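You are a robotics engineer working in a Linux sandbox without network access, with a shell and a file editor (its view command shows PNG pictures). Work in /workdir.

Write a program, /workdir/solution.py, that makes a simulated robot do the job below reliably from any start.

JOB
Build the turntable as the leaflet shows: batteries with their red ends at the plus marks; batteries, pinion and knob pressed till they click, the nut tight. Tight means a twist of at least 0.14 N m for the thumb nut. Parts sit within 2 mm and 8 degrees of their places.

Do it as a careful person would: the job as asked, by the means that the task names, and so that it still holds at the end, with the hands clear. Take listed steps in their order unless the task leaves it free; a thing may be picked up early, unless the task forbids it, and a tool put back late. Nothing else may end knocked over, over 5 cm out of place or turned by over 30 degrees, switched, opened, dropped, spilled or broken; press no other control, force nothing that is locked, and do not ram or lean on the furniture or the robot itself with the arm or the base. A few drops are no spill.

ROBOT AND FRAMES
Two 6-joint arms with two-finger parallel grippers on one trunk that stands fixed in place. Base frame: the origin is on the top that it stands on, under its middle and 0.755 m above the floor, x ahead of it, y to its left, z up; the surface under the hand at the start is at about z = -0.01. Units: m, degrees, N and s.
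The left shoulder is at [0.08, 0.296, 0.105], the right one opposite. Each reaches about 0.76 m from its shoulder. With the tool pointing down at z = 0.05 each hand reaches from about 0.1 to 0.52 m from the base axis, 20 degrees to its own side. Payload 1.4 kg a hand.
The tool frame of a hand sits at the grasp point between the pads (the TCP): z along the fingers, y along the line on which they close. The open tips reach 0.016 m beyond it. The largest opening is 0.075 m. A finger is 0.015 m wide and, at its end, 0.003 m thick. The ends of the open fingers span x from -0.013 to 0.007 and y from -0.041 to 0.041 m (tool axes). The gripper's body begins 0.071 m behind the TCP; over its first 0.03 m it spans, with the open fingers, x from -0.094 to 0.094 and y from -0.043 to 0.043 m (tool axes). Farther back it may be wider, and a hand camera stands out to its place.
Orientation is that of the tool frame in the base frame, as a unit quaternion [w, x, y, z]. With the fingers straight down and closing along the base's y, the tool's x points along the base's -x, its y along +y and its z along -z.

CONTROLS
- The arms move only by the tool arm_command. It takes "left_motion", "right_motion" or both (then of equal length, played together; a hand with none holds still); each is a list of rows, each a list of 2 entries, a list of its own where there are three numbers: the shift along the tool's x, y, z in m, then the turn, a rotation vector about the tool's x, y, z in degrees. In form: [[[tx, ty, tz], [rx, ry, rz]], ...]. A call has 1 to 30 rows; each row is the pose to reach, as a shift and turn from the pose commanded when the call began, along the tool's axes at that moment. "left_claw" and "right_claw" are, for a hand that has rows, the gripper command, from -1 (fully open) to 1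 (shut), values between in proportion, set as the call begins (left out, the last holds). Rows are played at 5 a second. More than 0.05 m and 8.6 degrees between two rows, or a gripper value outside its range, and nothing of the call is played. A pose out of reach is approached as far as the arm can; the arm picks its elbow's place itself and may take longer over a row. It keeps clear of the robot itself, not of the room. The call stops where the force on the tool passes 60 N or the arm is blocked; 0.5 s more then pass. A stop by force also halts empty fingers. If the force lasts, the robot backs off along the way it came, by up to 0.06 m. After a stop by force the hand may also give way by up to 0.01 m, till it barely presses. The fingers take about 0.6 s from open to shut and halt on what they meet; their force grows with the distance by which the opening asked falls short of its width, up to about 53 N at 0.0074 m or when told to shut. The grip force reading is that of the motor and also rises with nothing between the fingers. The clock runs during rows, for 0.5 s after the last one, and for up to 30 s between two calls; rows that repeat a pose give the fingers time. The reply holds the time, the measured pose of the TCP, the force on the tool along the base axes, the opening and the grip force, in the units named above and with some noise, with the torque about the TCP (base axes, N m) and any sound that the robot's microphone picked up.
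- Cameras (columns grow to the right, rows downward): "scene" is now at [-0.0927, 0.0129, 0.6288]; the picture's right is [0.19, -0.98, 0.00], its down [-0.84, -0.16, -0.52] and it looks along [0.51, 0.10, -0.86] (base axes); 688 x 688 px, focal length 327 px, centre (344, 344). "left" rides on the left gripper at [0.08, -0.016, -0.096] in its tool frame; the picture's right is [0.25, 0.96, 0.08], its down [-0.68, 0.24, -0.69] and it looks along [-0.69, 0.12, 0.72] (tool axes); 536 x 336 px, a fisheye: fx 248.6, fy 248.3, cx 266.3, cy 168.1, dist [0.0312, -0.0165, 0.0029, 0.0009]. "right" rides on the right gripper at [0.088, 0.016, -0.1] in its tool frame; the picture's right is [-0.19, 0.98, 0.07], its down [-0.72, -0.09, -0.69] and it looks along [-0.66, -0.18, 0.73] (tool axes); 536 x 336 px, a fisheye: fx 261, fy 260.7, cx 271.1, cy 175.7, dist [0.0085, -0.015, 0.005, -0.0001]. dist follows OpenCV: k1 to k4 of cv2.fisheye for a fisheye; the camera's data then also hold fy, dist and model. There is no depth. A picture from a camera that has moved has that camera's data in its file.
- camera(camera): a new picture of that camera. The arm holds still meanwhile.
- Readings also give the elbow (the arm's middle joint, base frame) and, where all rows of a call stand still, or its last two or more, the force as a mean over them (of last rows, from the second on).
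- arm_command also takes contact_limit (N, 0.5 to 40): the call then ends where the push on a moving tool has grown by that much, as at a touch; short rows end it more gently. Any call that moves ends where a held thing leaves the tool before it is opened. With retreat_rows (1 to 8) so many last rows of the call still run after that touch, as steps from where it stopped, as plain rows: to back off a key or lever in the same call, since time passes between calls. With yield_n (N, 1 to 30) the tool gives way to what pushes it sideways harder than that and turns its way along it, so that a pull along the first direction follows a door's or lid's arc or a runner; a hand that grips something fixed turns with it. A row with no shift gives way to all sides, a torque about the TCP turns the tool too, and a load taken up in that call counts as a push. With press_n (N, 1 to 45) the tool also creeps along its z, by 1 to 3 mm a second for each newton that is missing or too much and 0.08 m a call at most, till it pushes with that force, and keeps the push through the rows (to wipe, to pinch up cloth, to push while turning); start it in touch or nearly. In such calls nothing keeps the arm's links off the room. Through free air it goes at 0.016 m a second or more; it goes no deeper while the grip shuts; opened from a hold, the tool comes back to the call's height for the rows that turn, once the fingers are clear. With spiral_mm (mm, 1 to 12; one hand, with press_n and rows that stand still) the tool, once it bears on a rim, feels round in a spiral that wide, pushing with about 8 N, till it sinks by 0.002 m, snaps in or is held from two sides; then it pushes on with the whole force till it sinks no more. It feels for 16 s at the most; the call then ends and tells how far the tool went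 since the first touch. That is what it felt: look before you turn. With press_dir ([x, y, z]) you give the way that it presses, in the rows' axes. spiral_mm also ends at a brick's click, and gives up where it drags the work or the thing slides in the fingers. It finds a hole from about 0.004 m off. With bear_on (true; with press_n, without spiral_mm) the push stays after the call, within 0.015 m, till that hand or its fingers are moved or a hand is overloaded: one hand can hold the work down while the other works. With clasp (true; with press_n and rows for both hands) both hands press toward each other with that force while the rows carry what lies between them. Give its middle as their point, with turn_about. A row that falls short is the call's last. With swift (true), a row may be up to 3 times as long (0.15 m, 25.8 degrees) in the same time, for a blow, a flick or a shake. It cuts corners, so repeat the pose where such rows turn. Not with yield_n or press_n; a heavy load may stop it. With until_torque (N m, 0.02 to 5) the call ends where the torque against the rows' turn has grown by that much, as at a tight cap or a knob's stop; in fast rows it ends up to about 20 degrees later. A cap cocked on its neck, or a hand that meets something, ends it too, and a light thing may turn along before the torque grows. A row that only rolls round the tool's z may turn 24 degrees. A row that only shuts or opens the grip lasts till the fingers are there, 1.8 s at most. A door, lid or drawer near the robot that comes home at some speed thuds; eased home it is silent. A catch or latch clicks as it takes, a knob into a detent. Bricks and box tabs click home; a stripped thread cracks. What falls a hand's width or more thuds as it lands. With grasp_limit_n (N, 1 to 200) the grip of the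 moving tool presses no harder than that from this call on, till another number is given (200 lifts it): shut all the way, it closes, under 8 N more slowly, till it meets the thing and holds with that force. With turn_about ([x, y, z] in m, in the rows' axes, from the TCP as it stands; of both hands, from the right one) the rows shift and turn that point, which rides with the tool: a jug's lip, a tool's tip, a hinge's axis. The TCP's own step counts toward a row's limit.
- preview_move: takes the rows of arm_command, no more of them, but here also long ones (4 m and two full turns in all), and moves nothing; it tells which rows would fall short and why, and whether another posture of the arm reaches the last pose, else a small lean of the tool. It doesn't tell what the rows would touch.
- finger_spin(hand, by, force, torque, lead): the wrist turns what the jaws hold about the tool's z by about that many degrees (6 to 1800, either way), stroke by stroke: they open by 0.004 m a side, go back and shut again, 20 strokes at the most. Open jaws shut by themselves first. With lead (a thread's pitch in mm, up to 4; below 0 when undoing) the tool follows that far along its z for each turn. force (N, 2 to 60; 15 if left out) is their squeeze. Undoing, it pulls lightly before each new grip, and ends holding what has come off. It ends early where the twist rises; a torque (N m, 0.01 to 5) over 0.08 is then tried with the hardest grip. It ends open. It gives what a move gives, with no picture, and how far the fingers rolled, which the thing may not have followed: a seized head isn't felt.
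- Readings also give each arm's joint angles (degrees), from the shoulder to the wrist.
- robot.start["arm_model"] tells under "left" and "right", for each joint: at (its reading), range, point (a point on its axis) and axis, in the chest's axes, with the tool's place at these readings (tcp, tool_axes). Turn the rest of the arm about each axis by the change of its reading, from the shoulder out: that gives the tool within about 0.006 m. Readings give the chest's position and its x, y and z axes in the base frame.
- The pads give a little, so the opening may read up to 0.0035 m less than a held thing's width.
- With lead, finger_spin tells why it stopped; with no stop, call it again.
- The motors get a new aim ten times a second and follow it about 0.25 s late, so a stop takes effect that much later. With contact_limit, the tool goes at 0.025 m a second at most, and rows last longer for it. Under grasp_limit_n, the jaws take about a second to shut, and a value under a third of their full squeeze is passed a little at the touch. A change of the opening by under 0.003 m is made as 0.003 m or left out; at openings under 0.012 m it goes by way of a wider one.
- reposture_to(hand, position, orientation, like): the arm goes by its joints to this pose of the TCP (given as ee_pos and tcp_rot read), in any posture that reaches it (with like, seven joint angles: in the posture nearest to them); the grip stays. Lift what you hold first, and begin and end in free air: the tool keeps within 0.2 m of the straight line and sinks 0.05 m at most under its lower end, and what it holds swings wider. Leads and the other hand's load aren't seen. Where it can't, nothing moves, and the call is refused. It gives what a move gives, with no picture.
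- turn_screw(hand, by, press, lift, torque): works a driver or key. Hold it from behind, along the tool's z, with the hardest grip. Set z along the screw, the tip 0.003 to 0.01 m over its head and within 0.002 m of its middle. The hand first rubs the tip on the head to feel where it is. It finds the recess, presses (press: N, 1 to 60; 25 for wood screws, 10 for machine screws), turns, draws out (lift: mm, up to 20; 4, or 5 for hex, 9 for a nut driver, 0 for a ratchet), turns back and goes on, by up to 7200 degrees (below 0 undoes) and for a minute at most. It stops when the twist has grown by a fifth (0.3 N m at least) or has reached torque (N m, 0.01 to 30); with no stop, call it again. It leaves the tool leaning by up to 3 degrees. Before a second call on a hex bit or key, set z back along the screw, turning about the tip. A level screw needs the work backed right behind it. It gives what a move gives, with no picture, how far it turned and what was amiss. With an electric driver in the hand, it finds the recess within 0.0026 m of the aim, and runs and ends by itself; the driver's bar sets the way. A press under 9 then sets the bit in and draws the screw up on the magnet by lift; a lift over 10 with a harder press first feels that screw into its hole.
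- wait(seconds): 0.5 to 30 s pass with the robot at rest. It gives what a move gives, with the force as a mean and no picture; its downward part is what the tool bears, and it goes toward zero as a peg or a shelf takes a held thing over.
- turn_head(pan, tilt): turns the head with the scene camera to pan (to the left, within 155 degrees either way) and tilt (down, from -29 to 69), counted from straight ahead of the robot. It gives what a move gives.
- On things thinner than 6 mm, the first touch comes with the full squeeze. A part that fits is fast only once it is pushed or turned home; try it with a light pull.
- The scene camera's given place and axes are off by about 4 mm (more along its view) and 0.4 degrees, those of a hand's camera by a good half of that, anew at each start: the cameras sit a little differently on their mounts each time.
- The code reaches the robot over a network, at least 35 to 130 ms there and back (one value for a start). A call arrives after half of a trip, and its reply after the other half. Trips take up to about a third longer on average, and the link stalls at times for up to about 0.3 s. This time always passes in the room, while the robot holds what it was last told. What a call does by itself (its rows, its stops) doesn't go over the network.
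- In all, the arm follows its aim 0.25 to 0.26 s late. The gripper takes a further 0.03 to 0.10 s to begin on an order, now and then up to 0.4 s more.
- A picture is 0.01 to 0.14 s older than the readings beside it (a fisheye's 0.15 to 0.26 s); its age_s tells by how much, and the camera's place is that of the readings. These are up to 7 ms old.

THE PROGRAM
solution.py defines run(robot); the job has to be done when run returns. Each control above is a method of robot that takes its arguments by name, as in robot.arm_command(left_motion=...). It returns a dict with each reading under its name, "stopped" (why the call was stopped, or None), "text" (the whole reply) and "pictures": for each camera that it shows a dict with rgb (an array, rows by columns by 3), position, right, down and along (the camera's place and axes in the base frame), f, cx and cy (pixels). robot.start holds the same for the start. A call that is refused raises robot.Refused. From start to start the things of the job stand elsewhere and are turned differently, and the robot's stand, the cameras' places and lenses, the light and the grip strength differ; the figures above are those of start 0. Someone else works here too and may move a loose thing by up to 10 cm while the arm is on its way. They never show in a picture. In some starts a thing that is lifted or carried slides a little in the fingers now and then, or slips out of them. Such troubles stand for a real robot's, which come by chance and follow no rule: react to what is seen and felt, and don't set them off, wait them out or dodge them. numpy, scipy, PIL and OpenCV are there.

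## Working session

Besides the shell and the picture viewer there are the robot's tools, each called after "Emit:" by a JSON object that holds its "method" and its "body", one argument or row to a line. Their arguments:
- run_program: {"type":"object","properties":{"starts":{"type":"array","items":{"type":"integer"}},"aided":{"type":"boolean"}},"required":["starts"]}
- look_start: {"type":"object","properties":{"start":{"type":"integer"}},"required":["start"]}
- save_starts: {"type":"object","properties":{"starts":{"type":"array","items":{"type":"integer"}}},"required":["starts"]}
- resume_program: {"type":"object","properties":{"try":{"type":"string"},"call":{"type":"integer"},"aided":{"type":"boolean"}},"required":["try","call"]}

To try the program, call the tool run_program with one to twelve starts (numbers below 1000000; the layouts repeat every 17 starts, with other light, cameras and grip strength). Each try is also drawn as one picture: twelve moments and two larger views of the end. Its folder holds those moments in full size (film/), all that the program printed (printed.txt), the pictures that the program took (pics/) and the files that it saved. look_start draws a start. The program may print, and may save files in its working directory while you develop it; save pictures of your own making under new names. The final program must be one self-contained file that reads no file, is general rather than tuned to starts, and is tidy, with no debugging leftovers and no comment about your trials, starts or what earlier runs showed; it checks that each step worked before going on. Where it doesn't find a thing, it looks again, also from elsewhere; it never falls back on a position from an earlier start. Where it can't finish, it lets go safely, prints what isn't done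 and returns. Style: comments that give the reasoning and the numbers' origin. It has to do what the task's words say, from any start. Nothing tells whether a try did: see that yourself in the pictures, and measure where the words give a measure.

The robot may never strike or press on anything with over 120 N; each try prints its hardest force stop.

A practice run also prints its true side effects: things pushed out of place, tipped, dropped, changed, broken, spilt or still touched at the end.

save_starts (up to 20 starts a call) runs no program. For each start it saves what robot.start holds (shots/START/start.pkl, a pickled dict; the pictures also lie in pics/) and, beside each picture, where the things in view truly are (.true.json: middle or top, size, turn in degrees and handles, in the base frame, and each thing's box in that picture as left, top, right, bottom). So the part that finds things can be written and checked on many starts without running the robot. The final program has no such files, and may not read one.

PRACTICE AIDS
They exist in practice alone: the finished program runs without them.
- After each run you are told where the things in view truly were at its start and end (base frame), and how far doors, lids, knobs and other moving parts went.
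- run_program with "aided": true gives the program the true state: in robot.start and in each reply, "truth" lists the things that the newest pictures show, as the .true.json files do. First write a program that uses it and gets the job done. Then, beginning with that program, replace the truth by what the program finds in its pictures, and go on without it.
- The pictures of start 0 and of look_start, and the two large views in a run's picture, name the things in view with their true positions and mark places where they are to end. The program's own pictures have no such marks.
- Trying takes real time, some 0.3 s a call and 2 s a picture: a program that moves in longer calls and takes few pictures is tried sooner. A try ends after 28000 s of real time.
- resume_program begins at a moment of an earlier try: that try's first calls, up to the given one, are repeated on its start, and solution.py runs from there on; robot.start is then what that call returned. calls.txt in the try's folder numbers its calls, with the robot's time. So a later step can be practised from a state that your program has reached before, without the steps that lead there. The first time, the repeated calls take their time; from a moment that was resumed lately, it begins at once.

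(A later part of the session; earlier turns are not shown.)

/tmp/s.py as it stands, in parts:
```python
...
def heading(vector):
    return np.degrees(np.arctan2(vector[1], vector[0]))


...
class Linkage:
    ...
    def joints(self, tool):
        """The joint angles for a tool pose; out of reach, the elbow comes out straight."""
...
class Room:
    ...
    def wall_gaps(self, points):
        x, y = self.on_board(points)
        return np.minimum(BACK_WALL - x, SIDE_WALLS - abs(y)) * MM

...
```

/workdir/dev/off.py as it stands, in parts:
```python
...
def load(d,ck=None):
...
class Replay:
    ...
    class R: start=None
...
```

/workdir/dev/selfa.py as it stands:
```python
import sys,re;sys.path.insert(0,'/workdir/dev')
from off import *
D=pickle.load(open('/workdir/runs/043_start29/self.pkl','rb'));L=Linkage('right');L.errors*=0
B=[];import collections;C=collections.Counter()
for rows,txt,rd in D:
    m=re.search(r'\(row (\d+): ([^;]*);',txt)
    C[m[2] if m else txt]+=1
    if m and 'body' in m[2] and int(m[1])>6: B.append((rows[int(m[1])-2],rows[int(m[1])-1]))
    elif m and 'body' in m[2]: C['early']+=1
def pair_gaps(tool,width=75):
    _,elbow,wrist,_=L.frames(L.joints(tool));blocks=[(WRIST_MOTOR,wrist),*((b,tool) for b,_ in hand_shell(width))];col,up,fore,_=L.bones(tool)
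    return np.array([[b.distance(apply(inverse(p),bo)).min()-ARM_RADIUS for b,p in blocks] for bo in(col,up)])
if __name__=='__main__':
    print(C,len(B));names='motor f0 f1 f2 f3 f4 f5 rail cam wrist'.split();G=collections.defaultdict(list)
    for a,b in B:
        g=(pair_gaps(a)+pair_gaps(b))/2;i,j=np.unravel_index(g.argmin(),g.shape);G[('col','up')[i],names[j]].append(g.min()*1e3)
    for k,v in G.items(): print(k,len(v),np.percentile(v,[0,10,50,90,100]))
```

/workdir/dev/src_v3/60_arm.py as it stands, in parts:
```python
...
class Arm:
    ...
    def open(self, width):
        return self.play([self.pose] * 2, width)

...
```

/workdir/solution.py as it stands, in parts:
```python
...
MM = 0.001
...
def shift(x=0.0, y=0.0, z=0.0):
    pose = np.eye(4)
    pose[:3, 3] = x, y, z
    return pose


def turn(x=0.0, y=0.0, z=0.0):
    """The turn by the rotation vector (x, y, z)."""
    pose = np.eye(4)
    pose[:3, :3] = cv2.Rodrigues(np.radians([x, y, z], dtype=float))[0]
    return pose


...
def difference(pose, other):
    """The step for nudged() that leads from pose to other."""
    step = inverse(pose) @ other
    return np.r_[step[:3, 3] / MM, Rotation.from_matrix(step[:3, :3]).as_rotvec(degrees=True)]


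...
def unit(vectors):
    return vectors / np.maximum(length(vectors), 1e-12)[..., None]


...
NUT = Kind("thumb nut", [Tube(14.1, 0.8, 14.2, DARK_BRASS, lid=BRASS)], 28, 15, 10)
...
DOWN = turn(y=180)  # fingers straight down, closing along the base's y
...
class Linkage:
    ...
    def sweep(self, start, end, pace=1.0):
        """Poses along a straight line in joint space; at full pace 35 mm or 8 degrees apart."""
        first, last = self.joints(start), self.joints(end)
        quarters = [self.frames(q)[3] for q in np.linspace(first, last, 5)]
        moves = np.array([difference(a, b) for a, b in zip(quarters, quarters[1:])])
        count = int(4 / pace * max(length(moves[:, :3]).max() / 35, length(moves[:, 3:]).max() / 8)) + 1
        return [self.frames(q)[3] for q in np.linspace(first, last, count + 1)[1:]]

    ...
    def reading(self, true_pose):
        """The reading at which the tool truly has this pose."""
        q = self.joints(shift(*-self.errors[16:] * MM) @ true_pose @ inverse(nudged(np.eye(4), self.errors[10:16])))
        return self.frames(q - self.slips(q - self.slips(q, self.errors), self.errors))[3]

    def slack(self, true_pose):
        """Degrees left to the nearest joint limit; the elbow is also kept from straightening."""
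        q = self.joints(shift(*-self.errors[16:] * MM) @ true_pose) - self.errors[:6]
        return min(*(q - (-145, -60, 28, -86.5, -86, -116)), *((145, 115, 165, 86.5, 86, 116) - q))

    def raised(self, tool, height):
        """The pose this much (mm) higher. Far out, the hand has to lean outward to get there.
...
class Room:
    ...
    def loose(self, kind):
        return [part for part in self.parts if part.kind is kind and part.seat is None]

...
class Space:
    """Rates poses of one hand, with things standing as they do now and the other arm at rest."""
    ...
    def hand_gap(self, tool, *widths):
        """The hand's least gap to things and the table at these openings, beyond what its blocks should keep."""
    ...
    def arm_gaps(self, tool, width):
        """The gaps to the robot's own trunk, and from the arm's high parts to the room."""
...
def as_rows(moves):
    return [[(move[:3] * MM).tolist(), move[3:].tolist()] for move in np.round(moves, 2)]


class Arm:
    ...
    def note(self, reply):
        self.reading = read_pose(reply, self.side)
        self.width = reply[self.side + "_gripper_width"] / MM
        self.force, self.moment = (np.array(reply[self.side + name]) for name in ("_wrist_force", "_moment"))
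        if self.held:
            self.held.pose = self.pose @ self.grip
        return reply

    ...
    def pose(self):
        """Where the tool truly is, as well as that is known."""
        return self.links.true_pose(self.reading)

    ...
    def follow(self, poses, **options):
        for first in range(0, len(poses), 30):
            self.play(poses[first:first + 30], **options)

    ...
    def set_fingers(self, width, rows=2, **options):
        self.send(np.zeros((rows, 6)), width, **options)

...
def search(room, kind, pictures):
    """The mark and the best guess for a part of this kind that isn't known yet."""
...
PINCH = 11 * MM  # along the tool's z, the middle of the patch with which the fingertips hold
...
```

View /tmp/a.png

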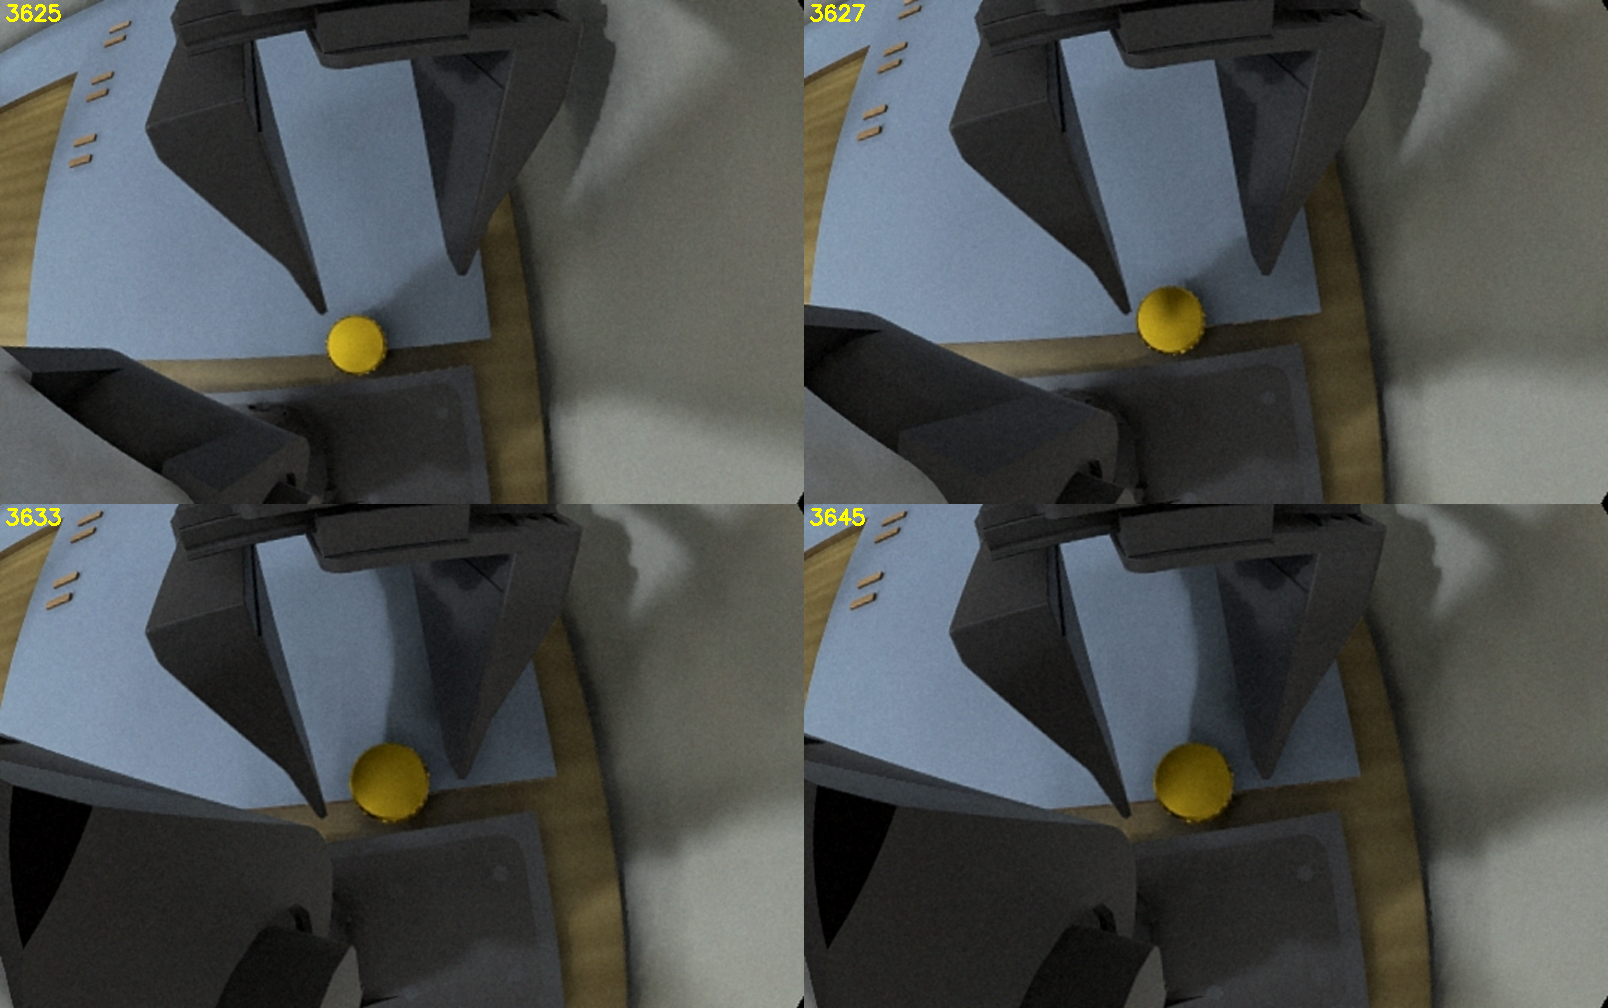

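Emit:
{"method": "save_starts", "body": {
  "starts": [63,80,97,114,131,148,165,72,89,106,123,140,81,98,115,132,149]
}}

```text
shots/63: start.pkl, pics/000_scene.true.json, pics/000_right.true.json, pics/000_left.true.json
shots/80: start.pkl, pics/000_scene.true.json, pics/000_right.true.json, pics/000_left.true.json
shots/97: start.pkl, pics/000_scene.true.json, pics/000_right.true.json, pics/000_left.true.json
shots/114: start.pkl, pics/000_scene.true.json, pics/000_right.true.json, pics/000_left.true.json
shots/131: start.pkl, pics/000_scene.true.json, pics/000_right.true.json, pics/000_left.true.json
shots/148: start.pkl, pics/000_scene.true.json, pics/000_right.true.json, pics/000_left.true.json
start 165: the simulator could not run this start; take another
shots/72: start.pkl, pics/000_scene.true.json, pics/000_right.true.json, pics/000_left.true.json
shots/89: start.pkl, pics/000_scene.true.json, pics/000_right.true.json, pics/000_left.true.json
shots/106: start.pkl, pics/000_scene.true.json, pics/000_right.true.json, pics/000_left.true.json
shots/123: start.pkl, pics/000_scene.true.json, pics/000_right.true.json, pics/000_left.true.json
start 140: the simulator could not run this start; take another
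shots/81: start.pkl, pics/000_scene.true.json, pics/000_right.true.json, pics/000_left.true.json
start 98: the simulator could not run this start; take another
shots/115: start.pkl, pics/000_scene.true.json, pics/000_right.true.json, pics/000_left.true.json
shots/132: start.pkl, pics/000_scene.true.json, pics/000_right.true.json, pics/000_left.true.json
shots/149: start.pkl, pics/000_scene.true.json, pics/000_right.true.json, pics/000_left.true.json
```

```bash
cd /workdir && cat dev/scan.py dev/selfe.py dev/off.py; ls shots; python - <<'E'
import json,glob
f=sorted(glob.glob('/workdir/shots/12/pics/*.true.json'))[0]
print(open(f).read()[:900])
E
```

```text
import sys;sys.path.insert(0,'/workdir/dev')
from off import *
def cands(ck,rolls=(-20,-10,0,10,20),offs=(-20,0,20)):
    job=pickle.load(open('/workdir/runs/'+ck,'rb'));room=job.room;arm=[a for a in job.arms if a.side=='right'][0];part=room.loose(NUT)[0]
    sp=Space(arm,part);out=[]
    base=shift(*part.middle[:2],part.middle[2]-.007)
    for yaw,lean,roll,off in itertools.product(range(-180,180,10),range(-50,51,10),rolls,offs):
        t=base@shift(z=.012)@turn(z=yaw)@turn(x=roll)@DOWN@turn(y=lean)@shift(y=off*MM,z=-PINCH)
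        s=arm.links.slack(t);w=36+2*abs(off)
        if s<0: continue
        a=sp.arm_gaps(t,w)
        if a[0]<-.03 or a[1]<-.0: continue
        g=sp.hand_gap(t,w)
        if g>-.003: out.append((yaw,lean,roll,off,s,g*1e3,a[0]*1e3,a[1]*1e3,t))
    return job,arm,part,out
if __name__=='__main__':
  for ck in ('042_start29/ck1243.pkl','042_start38/ck1217.pkl'):
    job,arm,part,out=cands(ck);print(part.middle*1e3,len(out),heading(job.room.board.pose[:3,0]),job.room.wall_gaps(arm.links.base),job.room.level,job.room.on_board(part.middle))
    for r,o in itertools.product((0,10,20),(0,20)):
      for e in sorted([e for e in out if abs(e[2])==r and abs(e[3])==o],key=lambda e:-e[6])[:3]: print(np.array(e[:8]),arm.links.joints(e[8]))
import sys,re;sys.path.insert(0,'/workdir/dev')
from selfa import *
T=np.array([(a+b)/2 for a,b in B]);rng=np.random.default_rng(0)
FREE=np.array([rows[-1] for rows,txt,_ in D if 'every' in txt])
def gaps(x,T):
    s=x[8:].reshape(-1,4);c=np.einsum('nij,kj->nki',T[:,:3,:3],s[:,:3])+T[:,None,:3,3]*1e3-np.r_[L.base[:2]*1e3,0]
    a=c-[x[2],0,0];a[...,2]-=np.clip(c[...,2],x[0],x[1])
    b=c-[x[3],0,x[4]];b[...,1]-=np.clip(b[...,1],x[5],x[6])
    return np.concatenate([length(a)-s[:,3],length(b)-s[:,3]-x[7]],1)
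def res(x): return np.r_[gaps(x,T).min(1),np.minimum(0,gaps(x,FREE).min(1))]
if __name__=='__main__':
  for K in (3,4,6):
    best=None
    for t in range(25):
        x=np.r_[50,rng.uniform(80,130),0,0,0,-90,90,0,np.c_[rng.uniform(-90,110,K),rng.uniform(-40,40,K),rng.uniform(-130,0,K),np.full(K,80)].ravel()]
        r=least_squares(res,x,loss='soft_l1',f_scale=2,max_nfev=60)
        if best is None or r.cost<best.cost: best=r
    print(K,np.percentile(best.fun[:len(T)],[0,5,25,75,95,100]),best.x[:8]);print(np.c_[best.x[8:].reshape(-1,4),np.bincount(gaps(best.x,T).argmin(1),minlength=2*K).reshape(2,-1).T])
# offline helpers
import sys;sys.path.insert(0,'/workdir/dev')
import lib
from lib import *
class _S: log=open('/tmp/off.log','w',buffering=1);n=0;truth=None
lib.SPY=_S
def load(d,ck=None):
    f=sorted(glob.glob(d+'/ck*.pkl'),key=lambda f:int(f.split('ck')[-1][:-4]))[-1] if ck is None else f'{d}/ck{ck}.pkl'
    st=pickle.load(open(f,'rb'));sh=shots(d+'/shots.pk');T={}
    for s in sh:
        for t in s['truth'] or []:
            k=(t['name'],)+tuple(np.round(t['centre'],3))
            if not any(o[0]==k[0] and length(np.array(o[1:])-k[1:])<.005 for o in T): T[k]=t
    A={a.side:a for a in st['arms']}
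    for a in st['arms']: a.rest=a.lookout(40 if a.side=='left' else 0)
    return st,A,sh,list(T.values())
def named(T,n): return [t for t in T if t['name']==n]
def true_housing(T):
    h=named(T,'turntable housing')[0];l=named(T,'turntable leaflet')[0]
    yaw=heading(np.array(l['centre'])-h['centre'])-heading([.125,.3195])
    return shift(*h['centre'][:2],h['foot_top_z'][0])@turn(z=yaw)
def true_board(T): return true_housing(T)@shift(.05,-.043)
def dirs(n): return sorted(glob.glob(f'/workdir/runs/{n}_*'),key=lambda d:int(d.split('start')[1]))
def survey_data(d):
    st,A,sh,T=load(d);room=st['room'];room.parts=[room.board,Part(FEET,np.eye(4))]+[p for p in room.parts if p.kind.name in('housing','platter')]
    return st,A,room,T,[A[s['cam']].develop(s,s['read'][s['cam']+'_gripper_width']*1e3) for s in sh[2:]]
class Replay:
    """feeds recorded pictures back, for the steps up to the survey's end"""
def rebuild(d):
    """calibration from the recorded shots of a run"""
    sh=shots(d+'/shots.pk');room=Room();arms=[]
    class R: start=None
    for side in('left','right'):
        s=[s for s in sh if s['cam']==side][0];R.start=dict(s['read'],pictures={side:s});a=Arm(R,side,room);arms.append(a)
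        a.look=lambda a=a,s=s:a.develop(s,a.width);calibrate_mount(a);del a.look;a.robot=None
    arms[0].other,arms[1].other=arms[::-1];A={a.side:a for a in arms}
    S=[(A[s['cam']],s) for s in sh[2:16]];find_board(room,developed(S))
    for a in arms: balance_colours(a,developed(S,a))
    room.housing=find_big(room,HOUSING,developed(S));platter=find_big(room,PLATTER,developed(S));room.parts+=[room.housing,platter];sg=[]
    for i,s in enumerate(sh[16:38]):
        arm=A[s['cam']];part=platter if 10<=i<18 else room.housing;arm.reading=camera_pose(s)@inverse(arm.given_mount)
        fit=sight(room,part,arm.develop(s,75),spread(30,30,6,10),slide=40)
        if fit.support>.6 and fit.count>60:
            sg.append((arm,arm.reading,part,inverse(arm.pose)@fit.pose,np.linalg.inv(np.linalg.cholesky(fit.doubt+spread(1,1,.2,.2)))));solve_links(arms,sg)
    room.board.pose[2,3]=room.housing.pose[2,3];find_board(room,developed(S))
    pickle.dump(dict(arms=arms,room=room),open(d+'/ck999.pkl','wb'))
def survey_set(d):
    """room with only the big parts, arms, truth and the pictures up to the survey's end"""
    d='/workdir/runs/'+d;f=sorted(glob.glob(d+'/ck*.pkl'),key=lambda f:int(f.split('ck')[-1][:-4]))
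    st=pickle.load(open(f[0],'rb'));n=int(f[0].split('ck')[-1][:-4])
    if isinstance(st,dict): st=pickle.load(open(f[-1],'rb'));n=9999
    else:
        st=dict(room=st.room,arms=st.arms)
        for l in open(d+'/log.txt'):
            if l.startswith('  #'): n=int(l.split()[0][1:])
            if l.startswith('redness'): break
    sh=[s for s in shots(d+'/shots.pk') if s['n']<=n];T={}
    for s in sh:
        for t in s['truth'] or []:
            k=(t['name'],)+tuple(np.round(t['centre'],3))
            if not any(o[0]==k[0] and length(np.array(o[1:])-k[1:])<.005 for o in T): T[k]=t
    A={a.side:a for a in st['arms']};room=st['room']
    for a in st['arms']: a.rest=a.lookout(40 if a.side=='left' else 0)
    room.parts=[room.board,Part(FEET,np.eye(4))]+[p for p in room.parts if p.kind.name in('housing','platter')]
    return st,room,list(T.values()),[A[s['cam']].develop(s,s['read'][s['cam']+'_gripper_width']*1e3) for s in sh[2:]]
0
1
1000
1001
106
11
114
115
12
123
13
131
132
14
148
149
15
18
20
23
26
3
34
4
47
5
500013
6
63
7
72
80
81
89
9
97
{"time_s": 0.0, "things": [{"name": "motor", "centre": [0.232, 0.018, 0.008], "size": [0.024, 0.024, 0.032], "yaw": -53.0, "tilt": 0, "foot_top_z": [-0.008, 0.024]}, {"name": "blue gear", "centre": [0.25, 0.589, 0.008], "size": [0.039, 0.039, 0.014], "yaw": 155.0, "tilt": 0, "foot_top_z": [0.001, 0.015], "box": [233, 200, 264, 224]}, {"name": "yellow gear", "centre": [0.21, 0.385, 0.008], "size": [0.041, 0.041, 0.014], "yaw": -78.0, "tilt": 0, "foot_top_z": [0.001, 0.015], "box": [82, 162, 112, 192]}, {"name": "red gear", "centre": [0.248, 0.45, 0.01], "size": [0.055, 0.055, 0.018], "yaw": -14.0, "tilt": 0, "foot_top_z": [0.001, 0.018], "box": [125, 186, 143, 202]}, {"name": "ball post", "centre": [0.229, 0.511, 0.024], "size":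 [0.016, 0.016, 0.046], "yaw": 20.0, "tilt": 0, "foot_top_z": [0.001, 0.047], "box": [179, 191, 197, 224]}, {"name": "ball post", "centre": [0.173, 0.447, 0.024], 
```

```bash
cd /workdir && cat > dev/near.py <<'E'
import json,glob,numpy as np
np.set_printoptions(precision=0,suppress=True)
rows=[]
for d in sorted(glob.glob('/workdir/shots/*'),key=lambda d:(int(d.split('/')[-1])%17,int(d.split('/')[-1]))):
    s=int(d.split('/')[-1]);T={}
    for f in glob.glob(d+'/pics/*.true.json'):
        for t in json.load(open(f))['things']: T[(t['name'],*t['centre'])]=t
    out=[]
    for t in T.values():
        c=np.array(t['centre'])*1e3;r=min(np.hypot(*(c[:2]-b)) for b in ((60,300),(60,-300)))
        if (r<135 or r>430) and 'leaflet' not in t['name']: out.append(f"{t['name'][-7:]}({c[0]:.0f},{c[1]:.0f},{c[2]:.0f}) r{r:.0f} t{t['tilt']} y{t['yaw']:.0f}")
    print(s%17,s,len(T),' | '.join(out))
E
python dev/near.py; cat dev/selfa.py | head -30
```

```text
0 0 16 battery(458,-107,6) r442 t0 y42
0 34 16 battery(458,-107,6) r442 t0 y42
1 1 16 
1 18 16 
3 3 16 
3 20 16 
4 4 16 pinion(139,-206,-2) r123 t0 y-98 | battery(472,-108,9) r455 t0 y-10 | umb nut(161,-356,5) r115 t26 y166 | ed knob(381,-10,0) r433 t0 y85
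4 72 16 pinion(139,-206,-2) r123 t0 y-98 | battery(472,-108,9) r455 t0 y-10 | umb nut(161,-357,5) r116 t25 y164 | ed knob(381,-10,0) r433 t0 y85
4 89 16 pinion(139,-206,-2) r123 t0 y-98 | battery(472,-108,9) r455 t0 y-10 | umb nut(161,-356,5) r115 t26 y166 | ed knob(381,-10,0) r433 t0 y85
4 106 16 pinion(139,-206,-2) r123 t0 y-98 | battery(472,-108,9) r455 t0 y-10 | umb nut(161,-356,5) r115 t26 y166 | ed knob(381,-10,0) r433 t0 y85
4 123 16 pinion(139,-206,-2) r123 t0 y-98 | battery(472,-108,9) r455 t0 y-10 | umb nut(161,-356,5) r115 t26 y166 | ed knob(381,-10,0) r433 t0 y85
5 5 16 umb nut(178,-287,10) r119 t0 y-8 | ed knob(161,-367,11) r121 t0 y166
6 6 16 battery(194,-298,6) r134 t21 y172 | battery(510,19,7) r531 t0 y11 | ed knob(473,-23,8) r497 t0 y135
6 23 16 battery(194,-298,6) r134 t21 y172 | battery(510,19,7) r531 t0 y11 | ed knob(473,-23,8) r497 t0 y135
7 7 16 ll post(149,238,25) r108 t0 y152 | battery(495,-18,9) r518 t0 y96
9 9 16 battery(487,24,10) r508 t0 y4
9 26 16 battery(487,24,10) r508 t0 y4
9 500013 16 battery(487,24,10) r508 t0 y4
11 11 16 ll post(165,234,18) r124 t0 y6 | battery(478,-56,11) r484 t0 y-147 | battery(420,-40,11) r444 t0 y-111 | umb nut(189,-283,12) r130 t0 y87 | ed knob(164,-339,12) r111 t0 y-121
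import sys,re;sys.path.insert(0,'/workdir/dev')
from off import *
D=pickle.load(open('/workdir/runs/043_start29/self.pkl','rb'));L=Linkage('right');L.errors*=0
B=[];import collections;C=collections.Counter()
for rows,txt,rd in D:
    m=re.search(r'\(row (\d+): ([^;]*);',txt)
    C[m[2] if m else txt]+=1
    if m and 'body' in m[2] and int(m[1])>6: B.append((rows[int(m[1])-2],rows[int(m[1])-1]))
    elif m and 'body' in m[2]: C['early']+=1
def pair_gaps(tool,width=75):
    _,elbow,wrist,_=L.frames(L.joints(tool));blocks=[(WRIST_MOTOR,wrist),*((b,tool) for b,_ in hand_shell(width))];col,up,fore,_=L.bones(tool)
    return np.array([[b.distance(apply(inverse(p),bo)).min()-ARM_RADIUS for b,p in blocks] for bo in(col,up)])
if __name__=='__main__':
    print(C,len(B));names='motor f0 f1 f2 f3 f4 f5 rail cam wrist'.split();G=collections.defaultdict(list)
    for a,b in B:
        g=(pair_gaps(a)+pair_gaps(b))/2;i,j=np.unravel_index(g.argmin(),g.shape);G[('col','up')[i],names[j]].append(g.min()*1e3)
    for k,v in G.items(): print(k,len(v),np.percentile(v,[0,10,50,90,100]))Traceback (most recent call last):
  File "/workdir/dev/near.py", line 11, in <module>
    if (r<135 or r>430) and 'leaflet' not in t['name']: out.append(f"{t['name'][-7:]}({c[0]:.0f},{c[1]:.0f},{c[2]:.0f}) r{r:.0f} t{t['tilt']} y{t['yaw']:.0f}")
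                                                                                                                                   ~^^^^^^^^
KeyError: 'tilt'
```

```bash
cd /workdir && sed -i "s/t\['tilt'\]/t.get('tilt')/;s/t\['yaw'\]/t.get('yaw',0)/" dev/near.py && python dev/near.py | tail -19
```

```text
9 500013 16 battery(487,24,10) r508 t0 y4
11 11 16 ll post(165,234,18) r124 t0 y6 | battery(478,-56,11) r484 t0 y-147 | battery(420,-40,11) r444 t0 y-111 | umb nut(189,-283,12) r130 t0 y87 | ed knob(164,-339,12) r111 t0 y-121
12 12 16 battery(400,-35,8) r431 t0 y85 | umb nut(119,-354,8) r80 t0 y0 | ed knob(161,-237,9) r119 t0 y60 |  shorts(98,955,190) r656 tNone y0
12 63 16 ll post(114,185,0) r127 t90 y-93 | battery(400,-35,8) r431 t0 y85 | umb nut(119,-354,8) r80 t0 y0 | ed knob(161,-237,9) r119 t0 y60
12 80 16 ll post(119,186,0) r128 t90 y-93 | battery(400,-35,8) r431 t0 y85 | umb nut(119,-354,8) r80 t0 y0 | ed knob(161,-237,9) r119 t0 y60
12 97 16 ll post(118,185,0) r129 t90 y-90 | battery(400,-35,8) r431 t0 y85 | umb nut(119,-354,8) r80 t0 y0 | ed knob(161,-237,9) r119 t0 y60
12 114 16 ll post(112,183,0) r128 t90 y-88 | battery(400,-35,8) r431 t0 y85 | umb nut(119,-354,8) r80 t0 y0 | ed knob(161,-237,9) r119 t0 y60
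12 131 16 ll post(118,184,0) r130 t90 y-93 | battery(400,-35,8) r431 t0 y85 | umb nut(119,-354,8) r80 t0 y0 | ed knob(161,-237,9) r119 t0 y60
12 148 16 ll post(117,185,0) r128 t90 y-95 | battery(400,-35,8) r431 t0 y85 | umb nut(119,-354,8) r80 t0 y0 | ed knob(161,-237,9) r119 t0 y60
13 13 16 battery(520,-41,10) r528 t0 y-46 | ed knob(148,-321,4) r90 t90 y88
13 47 16 battery(520,-41,10) r528 t0 y-46 | ed knob(147,-315,3) r88 t90 y87
13 81 16 battery(520,-41,10) r528 t0 y-46 | ed knob(152,-315,4) r93 t90 y84
13 115 16 battery(520,-41,10) r528 t0 y-46 | ed knob(149,-314,3) r90 t90 y87
13 132 16 battery(520,-41,10) r528 t0 y-46
13 149 16 battery(520,-41,10) r528 t0 y-46 | ed knob(146,-307,4) r86 t90 y89
14 14 16 battery(477,66,9) r478 t0 y91 | ed knob(159,-264,10) r105 t0 y-146
14 1000 16 battery(477,66,9) r478 t0 y91 | ed knob(159,-264,10) r105 t0 y-146
15 15 16 battery(459,73,10) r459 t0 y-25 | battery(378,9,1) r431 t0 y-6
15 1001 16 battery(459,73,10) r459 t0 y-25 | battery(378,9,1) r431 t0 y-6
```

```bash
cd /workdir && cp -r src dev/src_v8 && cat > dev/selff.py <<'E'
import sys,re;sys.path.insert(0,'/workdir/dev')
from off import *
def setup():
    job=pickle.load(open('/workdir/runs/047_start46/ck3599.pkl','rb'));room=job.room;arm=[a for a in job.arms if a.side=='right'][0];part=room.loose(NUT)[0]
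    part.pose=shift(.1203,-.3551,part.pose[2,3]-.0023)
    return job,room,arm,part
def cands():
    job,room,arm,part=setup();sp=Space(arm,part);out=[]
    for yaw,lean,roll in itertools.product(range(-180,180,10),range(-50,51,10),(-30,-20,-10,0,10,20,30)):
        t=part.pose@shift(z=.012)@turn(z=yaw)@turn(x=roll)@DOWN@turn(y=lean)@shift(z=-PINCH)
        s=arm.links.slack(t)
        if s<0: continue
        a=sp.arm_gaps(t,42)
        if a[0]<-.03 or a[1]<-.01: continue
        g=sp.hand_gap(t,42)
        if g>-.005: out.append((yaw,lean,roll,s,g*1e3,a[0]*1e3,a[1]*1e3,t))
    return out
def margin(robot,arm,t):
    inw=unit((arm.links.base-t[:3,3])*[1,1,0]);ds=np.arange(-30,20,2)
    poses=[*arm.links.sweep(arm.pose,arm.links.raised(shift(*-.03*inw)@t,60),pace=4)[-4:],*(shift(*inw*d*MM)@t for d in ds)]
    txt=robot.preview_move(right_motion=as_rows([difference(arm.reading,arm.links.reading(e)) for e in poses]))['text']
    m=re.search(r'\(row (\d+): ([^;]*);',txt)
    return (ds[max(0,int(m[1])-1-(len(poses)-len(ds)))],m[2]) if m else (20,'')
def run(robot):
    job,room,arm,part=setup();arm.robot=robot;arm.note(robot.start);C=pickle.load(open('/tmp/cands.pkl','rb'));R={}
    arm.follow(arm.links.sweep(arm.pose,arm.rest))
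    for w,sel in((42,C),(4,C[::6]),(75,C[::6])):
        arm.set_fingers(w,rows=4);R[w]=[(c,*margin(robot,arm,c[-1])) for c in sel]
    pickle.dump(R,open('/tmp/margins.pkl','wb'));pickle.dump(R,open('margins.pkl','wb'))
if __name__=='__main__':
    C=cands();print(len(C));pickle.dump(C,open('/workdir/dev/cands.pkl','wb'))
E
sed -i "s#/tmp/cands.pkl#/workdir/dev/cands.pkl#;s#pickle.dump(R,open('/tmp/margins.pkl','wb'));##" dev/selff.py; python dev/selff.py; printf "import sys;sys.path.insert(0,'/workdir/dev');import selff\ndef run(robot): selff.run(robot)\n" > solution.py
```

```text
148
```

Emit:
{"method": "run_program", "body": {
  "starts": [46],
  "aided": true
}}

```text
start 46: the program ran to its end; ended at 39 s after 202 calls; force stops 0; side effects: none; picture: runs/049_start46/film.png
truly, at the start (base frame, m): motor middle [0.232, 0.018, 0.008], turned -53.0 degrees; blue gear middle [0.25, 0.589, 0.008], turned 155.0 degrees; yellow gear middle [0.21, 0.385, 0.008], turned -78.0 degrees; red gear middle [0.248, 0.45, 0.01], turned -14.0 degrees; ball post middle [0.117, 0.182, 0.0], turned -90.0 degrees; ball post middle [0.229, 0.511, 0.024], turned 20.0 degrees; ball post middle [0.173, 0.447, 0.024], turned 170.0 degrees; ball post middle [0.175, 0.542, 0.024], turned 88.0 degrees; platter middle [0.334, -0.337, 0.012], turned -12.0 degrees; pinion middle [0.153, -0.024, -0.002], turned 144.0 degrees; battery middle [0.438, -0.131, 0.008], turned 113.0 degrees; battery middle [0.297, -0.059, -0.001], turned 17.0 degrees; battery middle [0.4, -0.035, 0.008], turned 85.0 degrees; thumb nut middle [0.119, -0.354, 0.008], turned 0.0 degrees; speed knob middle [0.161, -0.237, 0.009], turned 60.0 degrees; turntable leaflet middle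 [0.406, 0.506, 0.133], turned -93.0 degrees
truly, at the end (base frame, m): motor middle [0.232, 0.018, 0.008], turned -53.0 degrees; blue gear middle [0.25, 0.589, 0.008], turned 155.0 degrees; yellow gear middle [0.21, 0.385, 0.008], turned -78.0 degrees; red gear middle [0.248, 0.45, 0.01], turned -14.0 degrees; ball post middle [0.117, 0.182, 0.0], turned -90.0 degrees; ball post middle [0.229, 0.511, 0.024], turned 20.0 degrees; ball post middle [0.173, 0.447, 0.024], turned 170.0 degrees; ball post middle [0.175, 0.542, 0.024], turned 88.0 degrees; platter middle [0.334, -0.337, 0.012], turned -12.0 degrees; pinion middle [0.153, -0.024, -0.002], turned 144.0 degrees; battery middle [0.438, -0.131, 0.008], turned 113.0 degrees; battery middle [0.297, -0.059, -0.001], turned 17.0 degrees; battery middle [0.4, -0.035, 0.008], turned 85.0 degrees; thumb nut middle [0.119, -0.354, 0.008], turned 0.0 degrees; speed knob middle [0.161, -0.237, 0.009], turned 60.0 degrees; turntable leaflet middle [0.406, 0.506, 0.133], turned -93.0 degrees
```

```bash
cd /workdir && python - <<'E'
import sys;sys.path.insert(0,'/workdir/dev')
from selff import *
R=pickle.load(open('runs/049_start46/margins.pkl','rb'));job,room,arm,part=setup()
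np.set_printoptions(precision=0)
print([(a[1],b[1],c[1]) for a,b,c in zip(R[4],R[42][::6],R[75])].__repr__().replace('np.int64',''))
print('yaw lean roll slack hand trunk wall | margin')
for c,m,w in sorted(R[42],key=lambda e:-e[1])[:60]: print(np.array(c[:7]),m,w[-12:],arm.links.joints(c[7]))
print(room.wall_gaps(arm.links.base),heading(room.board.pose[:3,0]),arm.links.errors.round(1).tolist(),room.wall_gaps(part.middle))
E
```

```text
[((-14), (-24), (-30)), ((2), (-14), (-30)), ((14), (-8), (-30)), ((-6), (-12), (-30)), ((-12), (-16), (-30)), ((-24), (-30), (-30)), ((-30), (-30), (-30)), ((-14), (-20), (-30)), ((10), (-2), (-30)), ((0), (-6), (-20)), ((-2), (-6), (-18)), ((-22), (-22), (-22)), (20, (4), (-6)), ((-30), (-30), (-30)), ((-22), (-24), (-30)), ((2), (2), (2)), ((6), (-8), (-18)), ((-18), (-30), (-30)), ((16), (10), (-2)), ((-30), (-30), (-30)), ((4), (-8), (-30)), ((-2), (-10), (-30)), ((8), (-6), (-30)), ((-2), (-14), (-30)), ((-30), (-30), (-30))]
yaw lean roll slack hand trunk wall | margin
[10. 30. 20. 18. -2.  8. -8.] 20  [-22.  11. 137.  68.  -1.  37.]
[30. 30. 20. 19. -2.  5. -9.] 16 robot's body [ -9.   8. 140.  67.  -5.  43.]
[40. 30. 20. 19. -2.  8. -6.] 12 robot's body [ -2.   6. 142.  66.  -7.  46.]
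[30. 30. 10. 21.  4. -3. 11.] 10 robot's body [ -4.   3. 143.  64.  -9.  34.]
[20. 30. 10. 21.  4.  1. 12.] 8 robot's body [-10.   5. 141.  65.  -7.  31.]
[50. 30. 20. 20. -2.  5.  1.] 8 robot's body [  4.   4. 144.  66.  -9.  48.]
[-40.  10. -30.  21.   4. -22.  15.] 4 robot's body [-13.  -4. 144.  64. -21. -34.]
[-40.  20. -30.  20.  -0. -22.   3.] 4 robot's body [-19.   6. 140.  66. -18. -32.]
[20. 20. 10. 21.  6. -1.  4.] 4 robot's body [-15.  -6. 145.  63.  -4.  36.]
[40. 30. 10. 20.  3. -1. 12.] 4 robot's body [  3.   1. 146.  64. -10.  37.]
[60. 30. 20. 19. -2.  3. 11.] 4 robot's body [ 11.   2. 147.  65. -10.  51.]
[70. 20. 30. 17. -0.  4. -7.] 4 robot's body [  5.   1. 146.  68.  -6.  68.]
[-30.  30. -20.  20.  -2. -25.   1.] 2 robot's body [-22.  10. 137.  66. -13. -17.]
[10. 20. 10. 22.  9. -7. 12.] 2 robot's body [-21.  -5. 143.  63.  -2.  32.]
[10. 30. 10. 20.  4. -2. 15.] 2 robot's body [-16.   6. 140.  65.  -5.  28.]
[-50.   0. -30.  19.   3. -23.  17.] 0 robot's body [-12. -10. 147.  63. -23. -43.]
[-50.  10. -30.  21.   2. -12.   3.] 0 robot's body [-19.  -2. 143.  65. -19. -38.]
[-50.  20. -30.  19.  -0. -12.  -9.] 0 robot's body [-25.   7. 138.  67. -16. -35.]
[30. 20. 10. 19.  4. -4. -2.] 0 robot's body [ -9.  -8. 146.  63.  -5.  40.]
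[-80. -10. -30.  19.   2.  -1.  13.] -2 robot's body [-19. -10. 146.  67. -23. -63.]
[-60. -10. -30.  17.   2. -21.  24.] -2 robot's body [ -8. -15. 149.  64. -26. -54.]
[-60.   0. -30.  20.   2. -16.   8.] -2 robot's body [-17.  -8. 145.  64. -21. -47.]
[-60.  10. -30.  20.   2.  -6.  -6.] -2 robot's body [-25.  -0. 141.  66. -17. -42.]
[10. 10. 10. 18.  7. -9.  7.] -2 robot's body [-27. -15. 147.  62.   2.  38.]
[50. 30. 10. 18.  2. -1. 16.] -2 robot's body [ 10.  -2. 148.  63. -12.  40.]
[70. 30. 20. 16. -2. -2. 22.] -2 robot's body [ 18.  -1. 150.  65. -12.  53.]
[80. 20. 30. 17. -0. -3.  9.] -2 robot's body [ 12.  -2. 148.  68.  -8.  71.]
[-100.  -30.  -30.   13.    2.   -5.   32.] -4 robot's body [ -8.  -7. 146.  72. -29. -92.]
[-100.  -20.  -30.   15.    2.   -2.   15.] -4 robot's body [-19.  -8. 145.  70. -24. -82.]
[-90. -20. -30.  16.   1.  -8.  27.] -4 robot's body [-13. -10. 146.  69. -26. -77.]
[-90. -10. -30.  17.   2.  -3.  11.] -4 robot's body [-24.  -8. 144.  68. -21. -68.]
[-80.   0. -30.  19.   2.   1.  -4.] -4 robot's body [-28.  -5. 143.  67. -18. -56.]
[-70. -10. -30.  18.   2. -10.  17.] -4 robot's body [-13. -12. 147.  65. -25. -58.]
[-70.   0. -30.  20.   2.  -8.   1.] -4 robot's body [-23.  -6. 144.  65. -20. -51.]
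[-50.  10. -20.  20.   3. -28.  -5.] -4 robot's body [-26.  -9. 145.  62. -14. -28.]
[  0.  30.  10.  20.   4. -10.  12.] -4 robot's body [-23.   7. 138.  66.  -3.  24.]
[40. 30.  0. 17.  2. -9. 31.] -4 robot's body [ 10.  -4. 149.  62. -15.  27.]
[-110.  -20.  -30.   14.    2.    5.    2.] -6 robot's body [-24.  -6. 143.  71. -22. -86.]
[-100.  -10.  -30.   16.    2.    0.   -5.] -6 robot's body [-29.  -7. 143.  69. -19. -72.]
[-80. -20. -30.  17.   1.  -8.  30.] -6 robot's body [ -8. -13. 148.  68. -28. -72.]
[-70. -20. -30.  16.   1. -13.  34.] -6 robot's body [ -2. -16. 150.  67. -30. -68.]
[-60. -20. -30.  14.   1. -22.  41.] -6 robot's body [  3. -20. 152.  66. -31. -63.]
[40. 20. 10. 17.  2. -2. -4.] -6 robot's body [ -4. -10. 148.  64.  -7.  44.]
[60. 30. 10. 15.  1. -4. 22.] -6 robot's body [ 17.  -5. 150.  63. -13.  42.]
[70. 20. 20. 16.  1. -3. -1.] -6 robot's body [  9.  -9. 150.  66.  -8.  63.]
[-120.  -30.  -20.   11.    2.    0.   12.] -8 robot's body [ -17.  -14.  147.   73.  -25. -104.]
[-120.  -20.  -30.   13.    2.    9.   -8.] -8 robot's body [-29.  -5. 142.  72. -20. -91.]
[-90. -30. -30.  14.   1. -10.  45.] -8 robot's body [ -2. -10. 148.  71. -31. -88.]
[-90. -10. -20.  17.   1. -10.   7.] -8 robot's body [-29. -21. 149.  65. -18. -61.]
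[-80. -10. -20.  16.   1. -13.   9.] -8 robot's body [-25. -23. 150.  64. -20. -56.]
[-70. -10. -20.  15.   1. -23.  11.] -8 robot's body [-20. -25. 151.  63. -21. -50.]
[-70.   0. -20.  18.   1. -19.  -4.] -8 robot's body [-30. -17. 147.  63. -15. -42.]
[-60.   0. -20.  17.   1. -24.   0.] -8 robot's body [-25. -18. 148.  62. -16. -37.]
[20. 10. 10. 18.  7. -7. -3.] -8 robot's body [-22. -16. 148.  63.   1.  43.]
[ 30.  20.   0.  16.   4. -11.  19.] -8 robot's body [ -2. -14. 150.  62. -10.  30.]
[50. 20. 10. 16.  1. -2. -4.] -8 robot's body [  2. -13. 150.  64.  -8.  48.]
[-100.  -10.  -20.   17.    1.   -8.   -9.] -10 robot's body [-33. -19. 148.  66. -17. -67.]
[ 50.  30.   0.  15.   0. -12.  32.] -10 robot's body [ 16.  -7. 151.  62. -16.  30.]
[60. 20. 10. 14.  1. -5. -0.] -10 robot's body [  9. -16. 152.  64. -10.  52.]
[ 80.  30.  20.  13.  -2. -10.  36.] -10 robot's body [ 26.  -4. 152.  65. -13.  55.]
0.14343383021250986 -2.2500000000000004 [-0.6, -1.3, 0.5, -1.1, 2.3, 0.2, 0.1, 0.1, 0.6, 0.3, -0.5, 0.1, -1.1, 0.1, -0.2, -0.0, 0.1, -3.5, 0.5] 0.09074367720591783
```

```bash
cd /workdir && python dev/sm.py 047_start58 | grep -v "NOTE refit" | cut -c1-170| head -5; dev/lg 047_start58 400 445 200 | grep -v preview | head -75
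```

```text
== 047_start58
ball post 0 0.46; ball post 1 0.41; ball post 2 0.35; ball post 3 0.73; motor 0 0.55; motor 1 0.35; motor 2 0.35; motor 3 0.34; motor 4 0.32; motor 5 0.32; motor 6 0.6;
battery #309 m.83 m.75 g g g rel3.3 P14 TROUBLE stopped in row 8 (left hand): the held thing left the tool; the commanded pose is  battery 0 0.5; battery 1 0.62; load0.42
battery #1031 m.75 m.92 g rel3.9 <snap F4.5> P1 low14.3 SEAT0.5/0.94 load0.67 hous0.79
battery #1162 m.68 m.79 g rel2.4 down3.4 m.68 load0.77
 #400 t830.5 l 30 [-438.1 -438.3 -112.3] {'claw': 0.25} -> [294.2 74.1 127.3] F [-2.0, 3.2, -2.1] w 28.2 0.1 
 #401 t832.5 l 7 [-98.5 145.8 96.4] {'claw': 0.25} -> [455.4 -17.3 53.2] F [-2.4, 2.5, -0.2] w 28.2 0.1 
loose battery [-0.95 0.93 0.72] [0.99 -0.28 -0.01] 0.94 85 mark 0.83
 #403 t833.9 l 3 [4.7 40.1 17.6] -> [500.2 -7.3 57.6] F [-1.4, 2.2, -0.6] w 28.2 0.1 
loose battery [-0.77 0.16 -0.09] [0.08 -0.24 0.03] 0.86 84 mark 0.75
 #405 t835.1 l 3 [-2.2 -11.2 16.6] -> [498.5 -11.1 40.5] F [4.4, -5.3, 1.2] w 28.2 0.0 
 #406 t836.1 l 2 [2.3 -1.9 2.2] -> [498.6 -8.9 33.6] F [-0.9, 0.9, 0.3] w 28.2 0.1 
 #407 t837.1 l 2 [0.4 0.9 -4.1] -> [497.8 -8.5 32.6] F [1.8, -1.3, 0.0] w 28.2 0.0 
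 #408 t838.1 l 2 [-0.8 -5.9 11.9] -> [496.9 -9. 20.4] F [3.1, -4.0, 0.6] w 28.2 0.0 
 #409 t839.0 l 2 [-0.1 -1.5 5. ] -> [498.4 -9.5 19.7] F [0.5, -0.5, 2.1] w 28.2 0.1 
at grasp [-0.37 2.88 -2.44 -0. -0.73 0.29]
 #411 t840.1 l 2 [1.2 7.2 -17.7] -> [498.1 -9.6 36.3] F [1.4, -0.3, 0.5] w 28.2 0.0 
 #412 t841.0 l 2 [0.7 -0.1 -2.8] -> [496.8 -9.2 37.2] F [-2.4, 2.2, -0.8] w 28.2 0.0 
 #413 t842.0 l 2 [0.2 0.6 -1.5] -> [496.7 -8.6 35.2] F [1.9, -1.4, 1.1] w 28.2 0.1 
 #414 t843.1 l 2 [-1.3 -6.6 13.3] -> [495.2 -8.9 22. ] F [6.3, -6.5, 0.7] w 28.2 0.1 
 #415 t844.0 l 2 [-0.6 -1.1 5.8] -> [497.4 -8.7 21.4] F [0.1, -0.1, 0.0] w 28.2 0.1 
at grasp [0.72 3. -4.03 -0.14 -0.35 -0.37]
 #417 t845.1 l 2 [0.2 7.2 -16. ] -> [497.1 -8.2 35.7] F [-2.5, 2.1, -1.3] w 28.2 0.1 
 #418 t846.1 l 2 [-0.9 0.7 -3.3] -> [497.4 -9.6 40.7] F [-1.7, 3.1, -0.2] w 28.2 0.1 
 #419 t847.0 l 2 [0.3 -1.7 1.1] -> [497. -10.1 40.6] F [-0.1, 0.5, 0.9] w 28.2 0.0 
 #420 t848.2 l 3 [-0. -9.4 17.8] -> [495.5 -10.5 22.9] F [1.2, -0.3, 1.4] w 28.2 0.1 
 #421 t849.2 l 2 [0.7 -1.9 6.3] -> [495.8 -9.6 19.9] F [5.0, -5.6, 3.7] w 28.1 0.1 
at grasp [0.31 1.05 -3.34 -0.29 -0.35 0.04]
 #423 t851.0 l 5 [0. 0. 0.] {'claw': 1.0} -> [496.4 -9.1 18.5] F [1.5, -0.8, 1.9] w 12.8 54.2 
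 #424 t852.6 l 5 [2.4 22.3 -44.6] -> [495.4 -7.7 64.6] F [-2.8, 2.9, -0.9] w 12.8 54.0 
load battery [-26.36 -0.11 15.7 ] [1. 0. -0.01] [-0.93 -0.11 1.09 -0.15 0.28 0. ] 0.89 75
release 3.3 [-22.66 -27.21 147.12 49.86 6.32 118.71]
 #428 t859.6 l 28 [232.8 -199.1 -131.9] -> [242.2 201. 103.6] F [1.0, -0.7, 0.3] w 12.8 54.2 
load battery [-26.31 -0.15 15.49] [1. 0. -0.01] [-0.72 -0.15 1.14 -0.04 0.12 0. ] 0.82 83
housing [0.14 -0.05 0.15 0.03 0.08 0.09] 0.84 1159
 #430 t861.3 l 4 [-0.6 8.6 45.7] -> [236.6 203.9 57.4] F [-0.1, -0.4, 0.8] w 12.8 54.1 
 #431 t862.2 l 2 [1.9 -2.9 -0.1] -> [236.7 203.6 55.4] F [-0.1, 0.0, -1.6] w 12.8 54.4 
 #432 t863.2 l 2 [1.6 -3.1 -2.1] -> [241. 201.8 58.1] F [-1.4, -1.0, -0.6] w 12.8 53.6 
 #433 t865.8 l 10 [-0.5 3.2 12.9] -> [243.3 200.7 47.9] F [0.1, -0.3, 0.4] w 12.8 53.9 
housing [-0.6 -0.46 0.38 -0.01 -0.07 -0.2 ] 0.78 1164
load battery [-26.4 0.07 15.51] [1. -0. -0.01] [-0.74 0.07 1.05 0.02 0.15 -0. ] 0.89 75
PECK hover [4.34 -1.06 7.57]
 #435 t868.6 l 10 [-1.4 5.6 8.9] -> [238.8 201.7 38.2] F [-0.1, 0.7, 0.4] w 12.8 54.0 
 #436 t869.6 l 2 [-0. 0.4 2.5] -> [238.9 201.6 37.2] F [-0.2, 0.7, 1.9] w 12.8 54.1 
 #437 t870.5 l 2 [-0. 0.4 2.5] -> [239. 201.6 36.9] F [-0.7, 0.8, 3.1] w 12.8 54.2 
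housing [0.08 0.5 -0.23 0.01 0.06 0.12] 0.78 1130
slid? 0.67 78 [-0.03 -0.02 0.41 0.09 0.75 0.01]
load battery [-26.07 -0.01 15.29] [1. -0. -0.01] [-0.53 -0.01 1.39 0.14 0.2 0. ] 0.69 77
PECK [0. 0.] [0.21 -0.84 -3.54] 3.7 [-0.7 0.8 3.1]
 #439 t873.4 l 10 [-1.2 -0.5 -3.7] -> [238.5 201.5 37.7] F [0.2, 0.3, 1.0] w 12.8 53.6 
 #440 t874.4 l 2 [-0. 0.4 2.5] -> [238.8 201.6 37.1] F [-0.5, 0.9, 3.6] w 12.8 53.9 
housing [-0.26 -0.09 0.18 0.05 -0.04 -0.09] 0.78 1129
slid? 0.72 81 [-1.4 0.06 -0.08 0.04 1.7 -0.01]
load battery [-24.73 -0.32 13.39] [1. -0. -0.01] [-0.06 0.03 -0.07 0.12 -0.02 0. ] 0.66 77
PECK [0. 0.] [0.29 -2.16 -1.41] 1.9 [-0.5 0.9 3.6]
 #442 t877.3 l 10 [-1.7 -0.2 -2. ] -> [237.6 204.2 42.5] F [-1.1, 0.8, 6.4] w 12.6 53.9 
 #443 t878.2 l 2 [-0. 0.4 2.5] -> [238.6 204.2 41.5] F [-1.2, -1.3, 5.0] w 12.6 54.1 
 #444 t879.2 l 2 [-0. 0.4 2.5] -> [239. 203.1 39.5] F [-2.2, 1.9, 7.1] w 12.2 54.0 
housing [0.19 0.49 -0.11 0.02 -0.01 0.06] 0.77 1141
slid? 0.57 79 [0.39 0.27 -0.4 0.04 -6.01 0.03]
load battery [-24.37 -0.33 11.54] [1. -0.01 0.1 ] [0. 0. 0. 0. 0. 0.] 0.57 79
PECK [0. 0.] [0.98 -0.73 0.55] 2.0 [-2.2 1.9 7.1]
```

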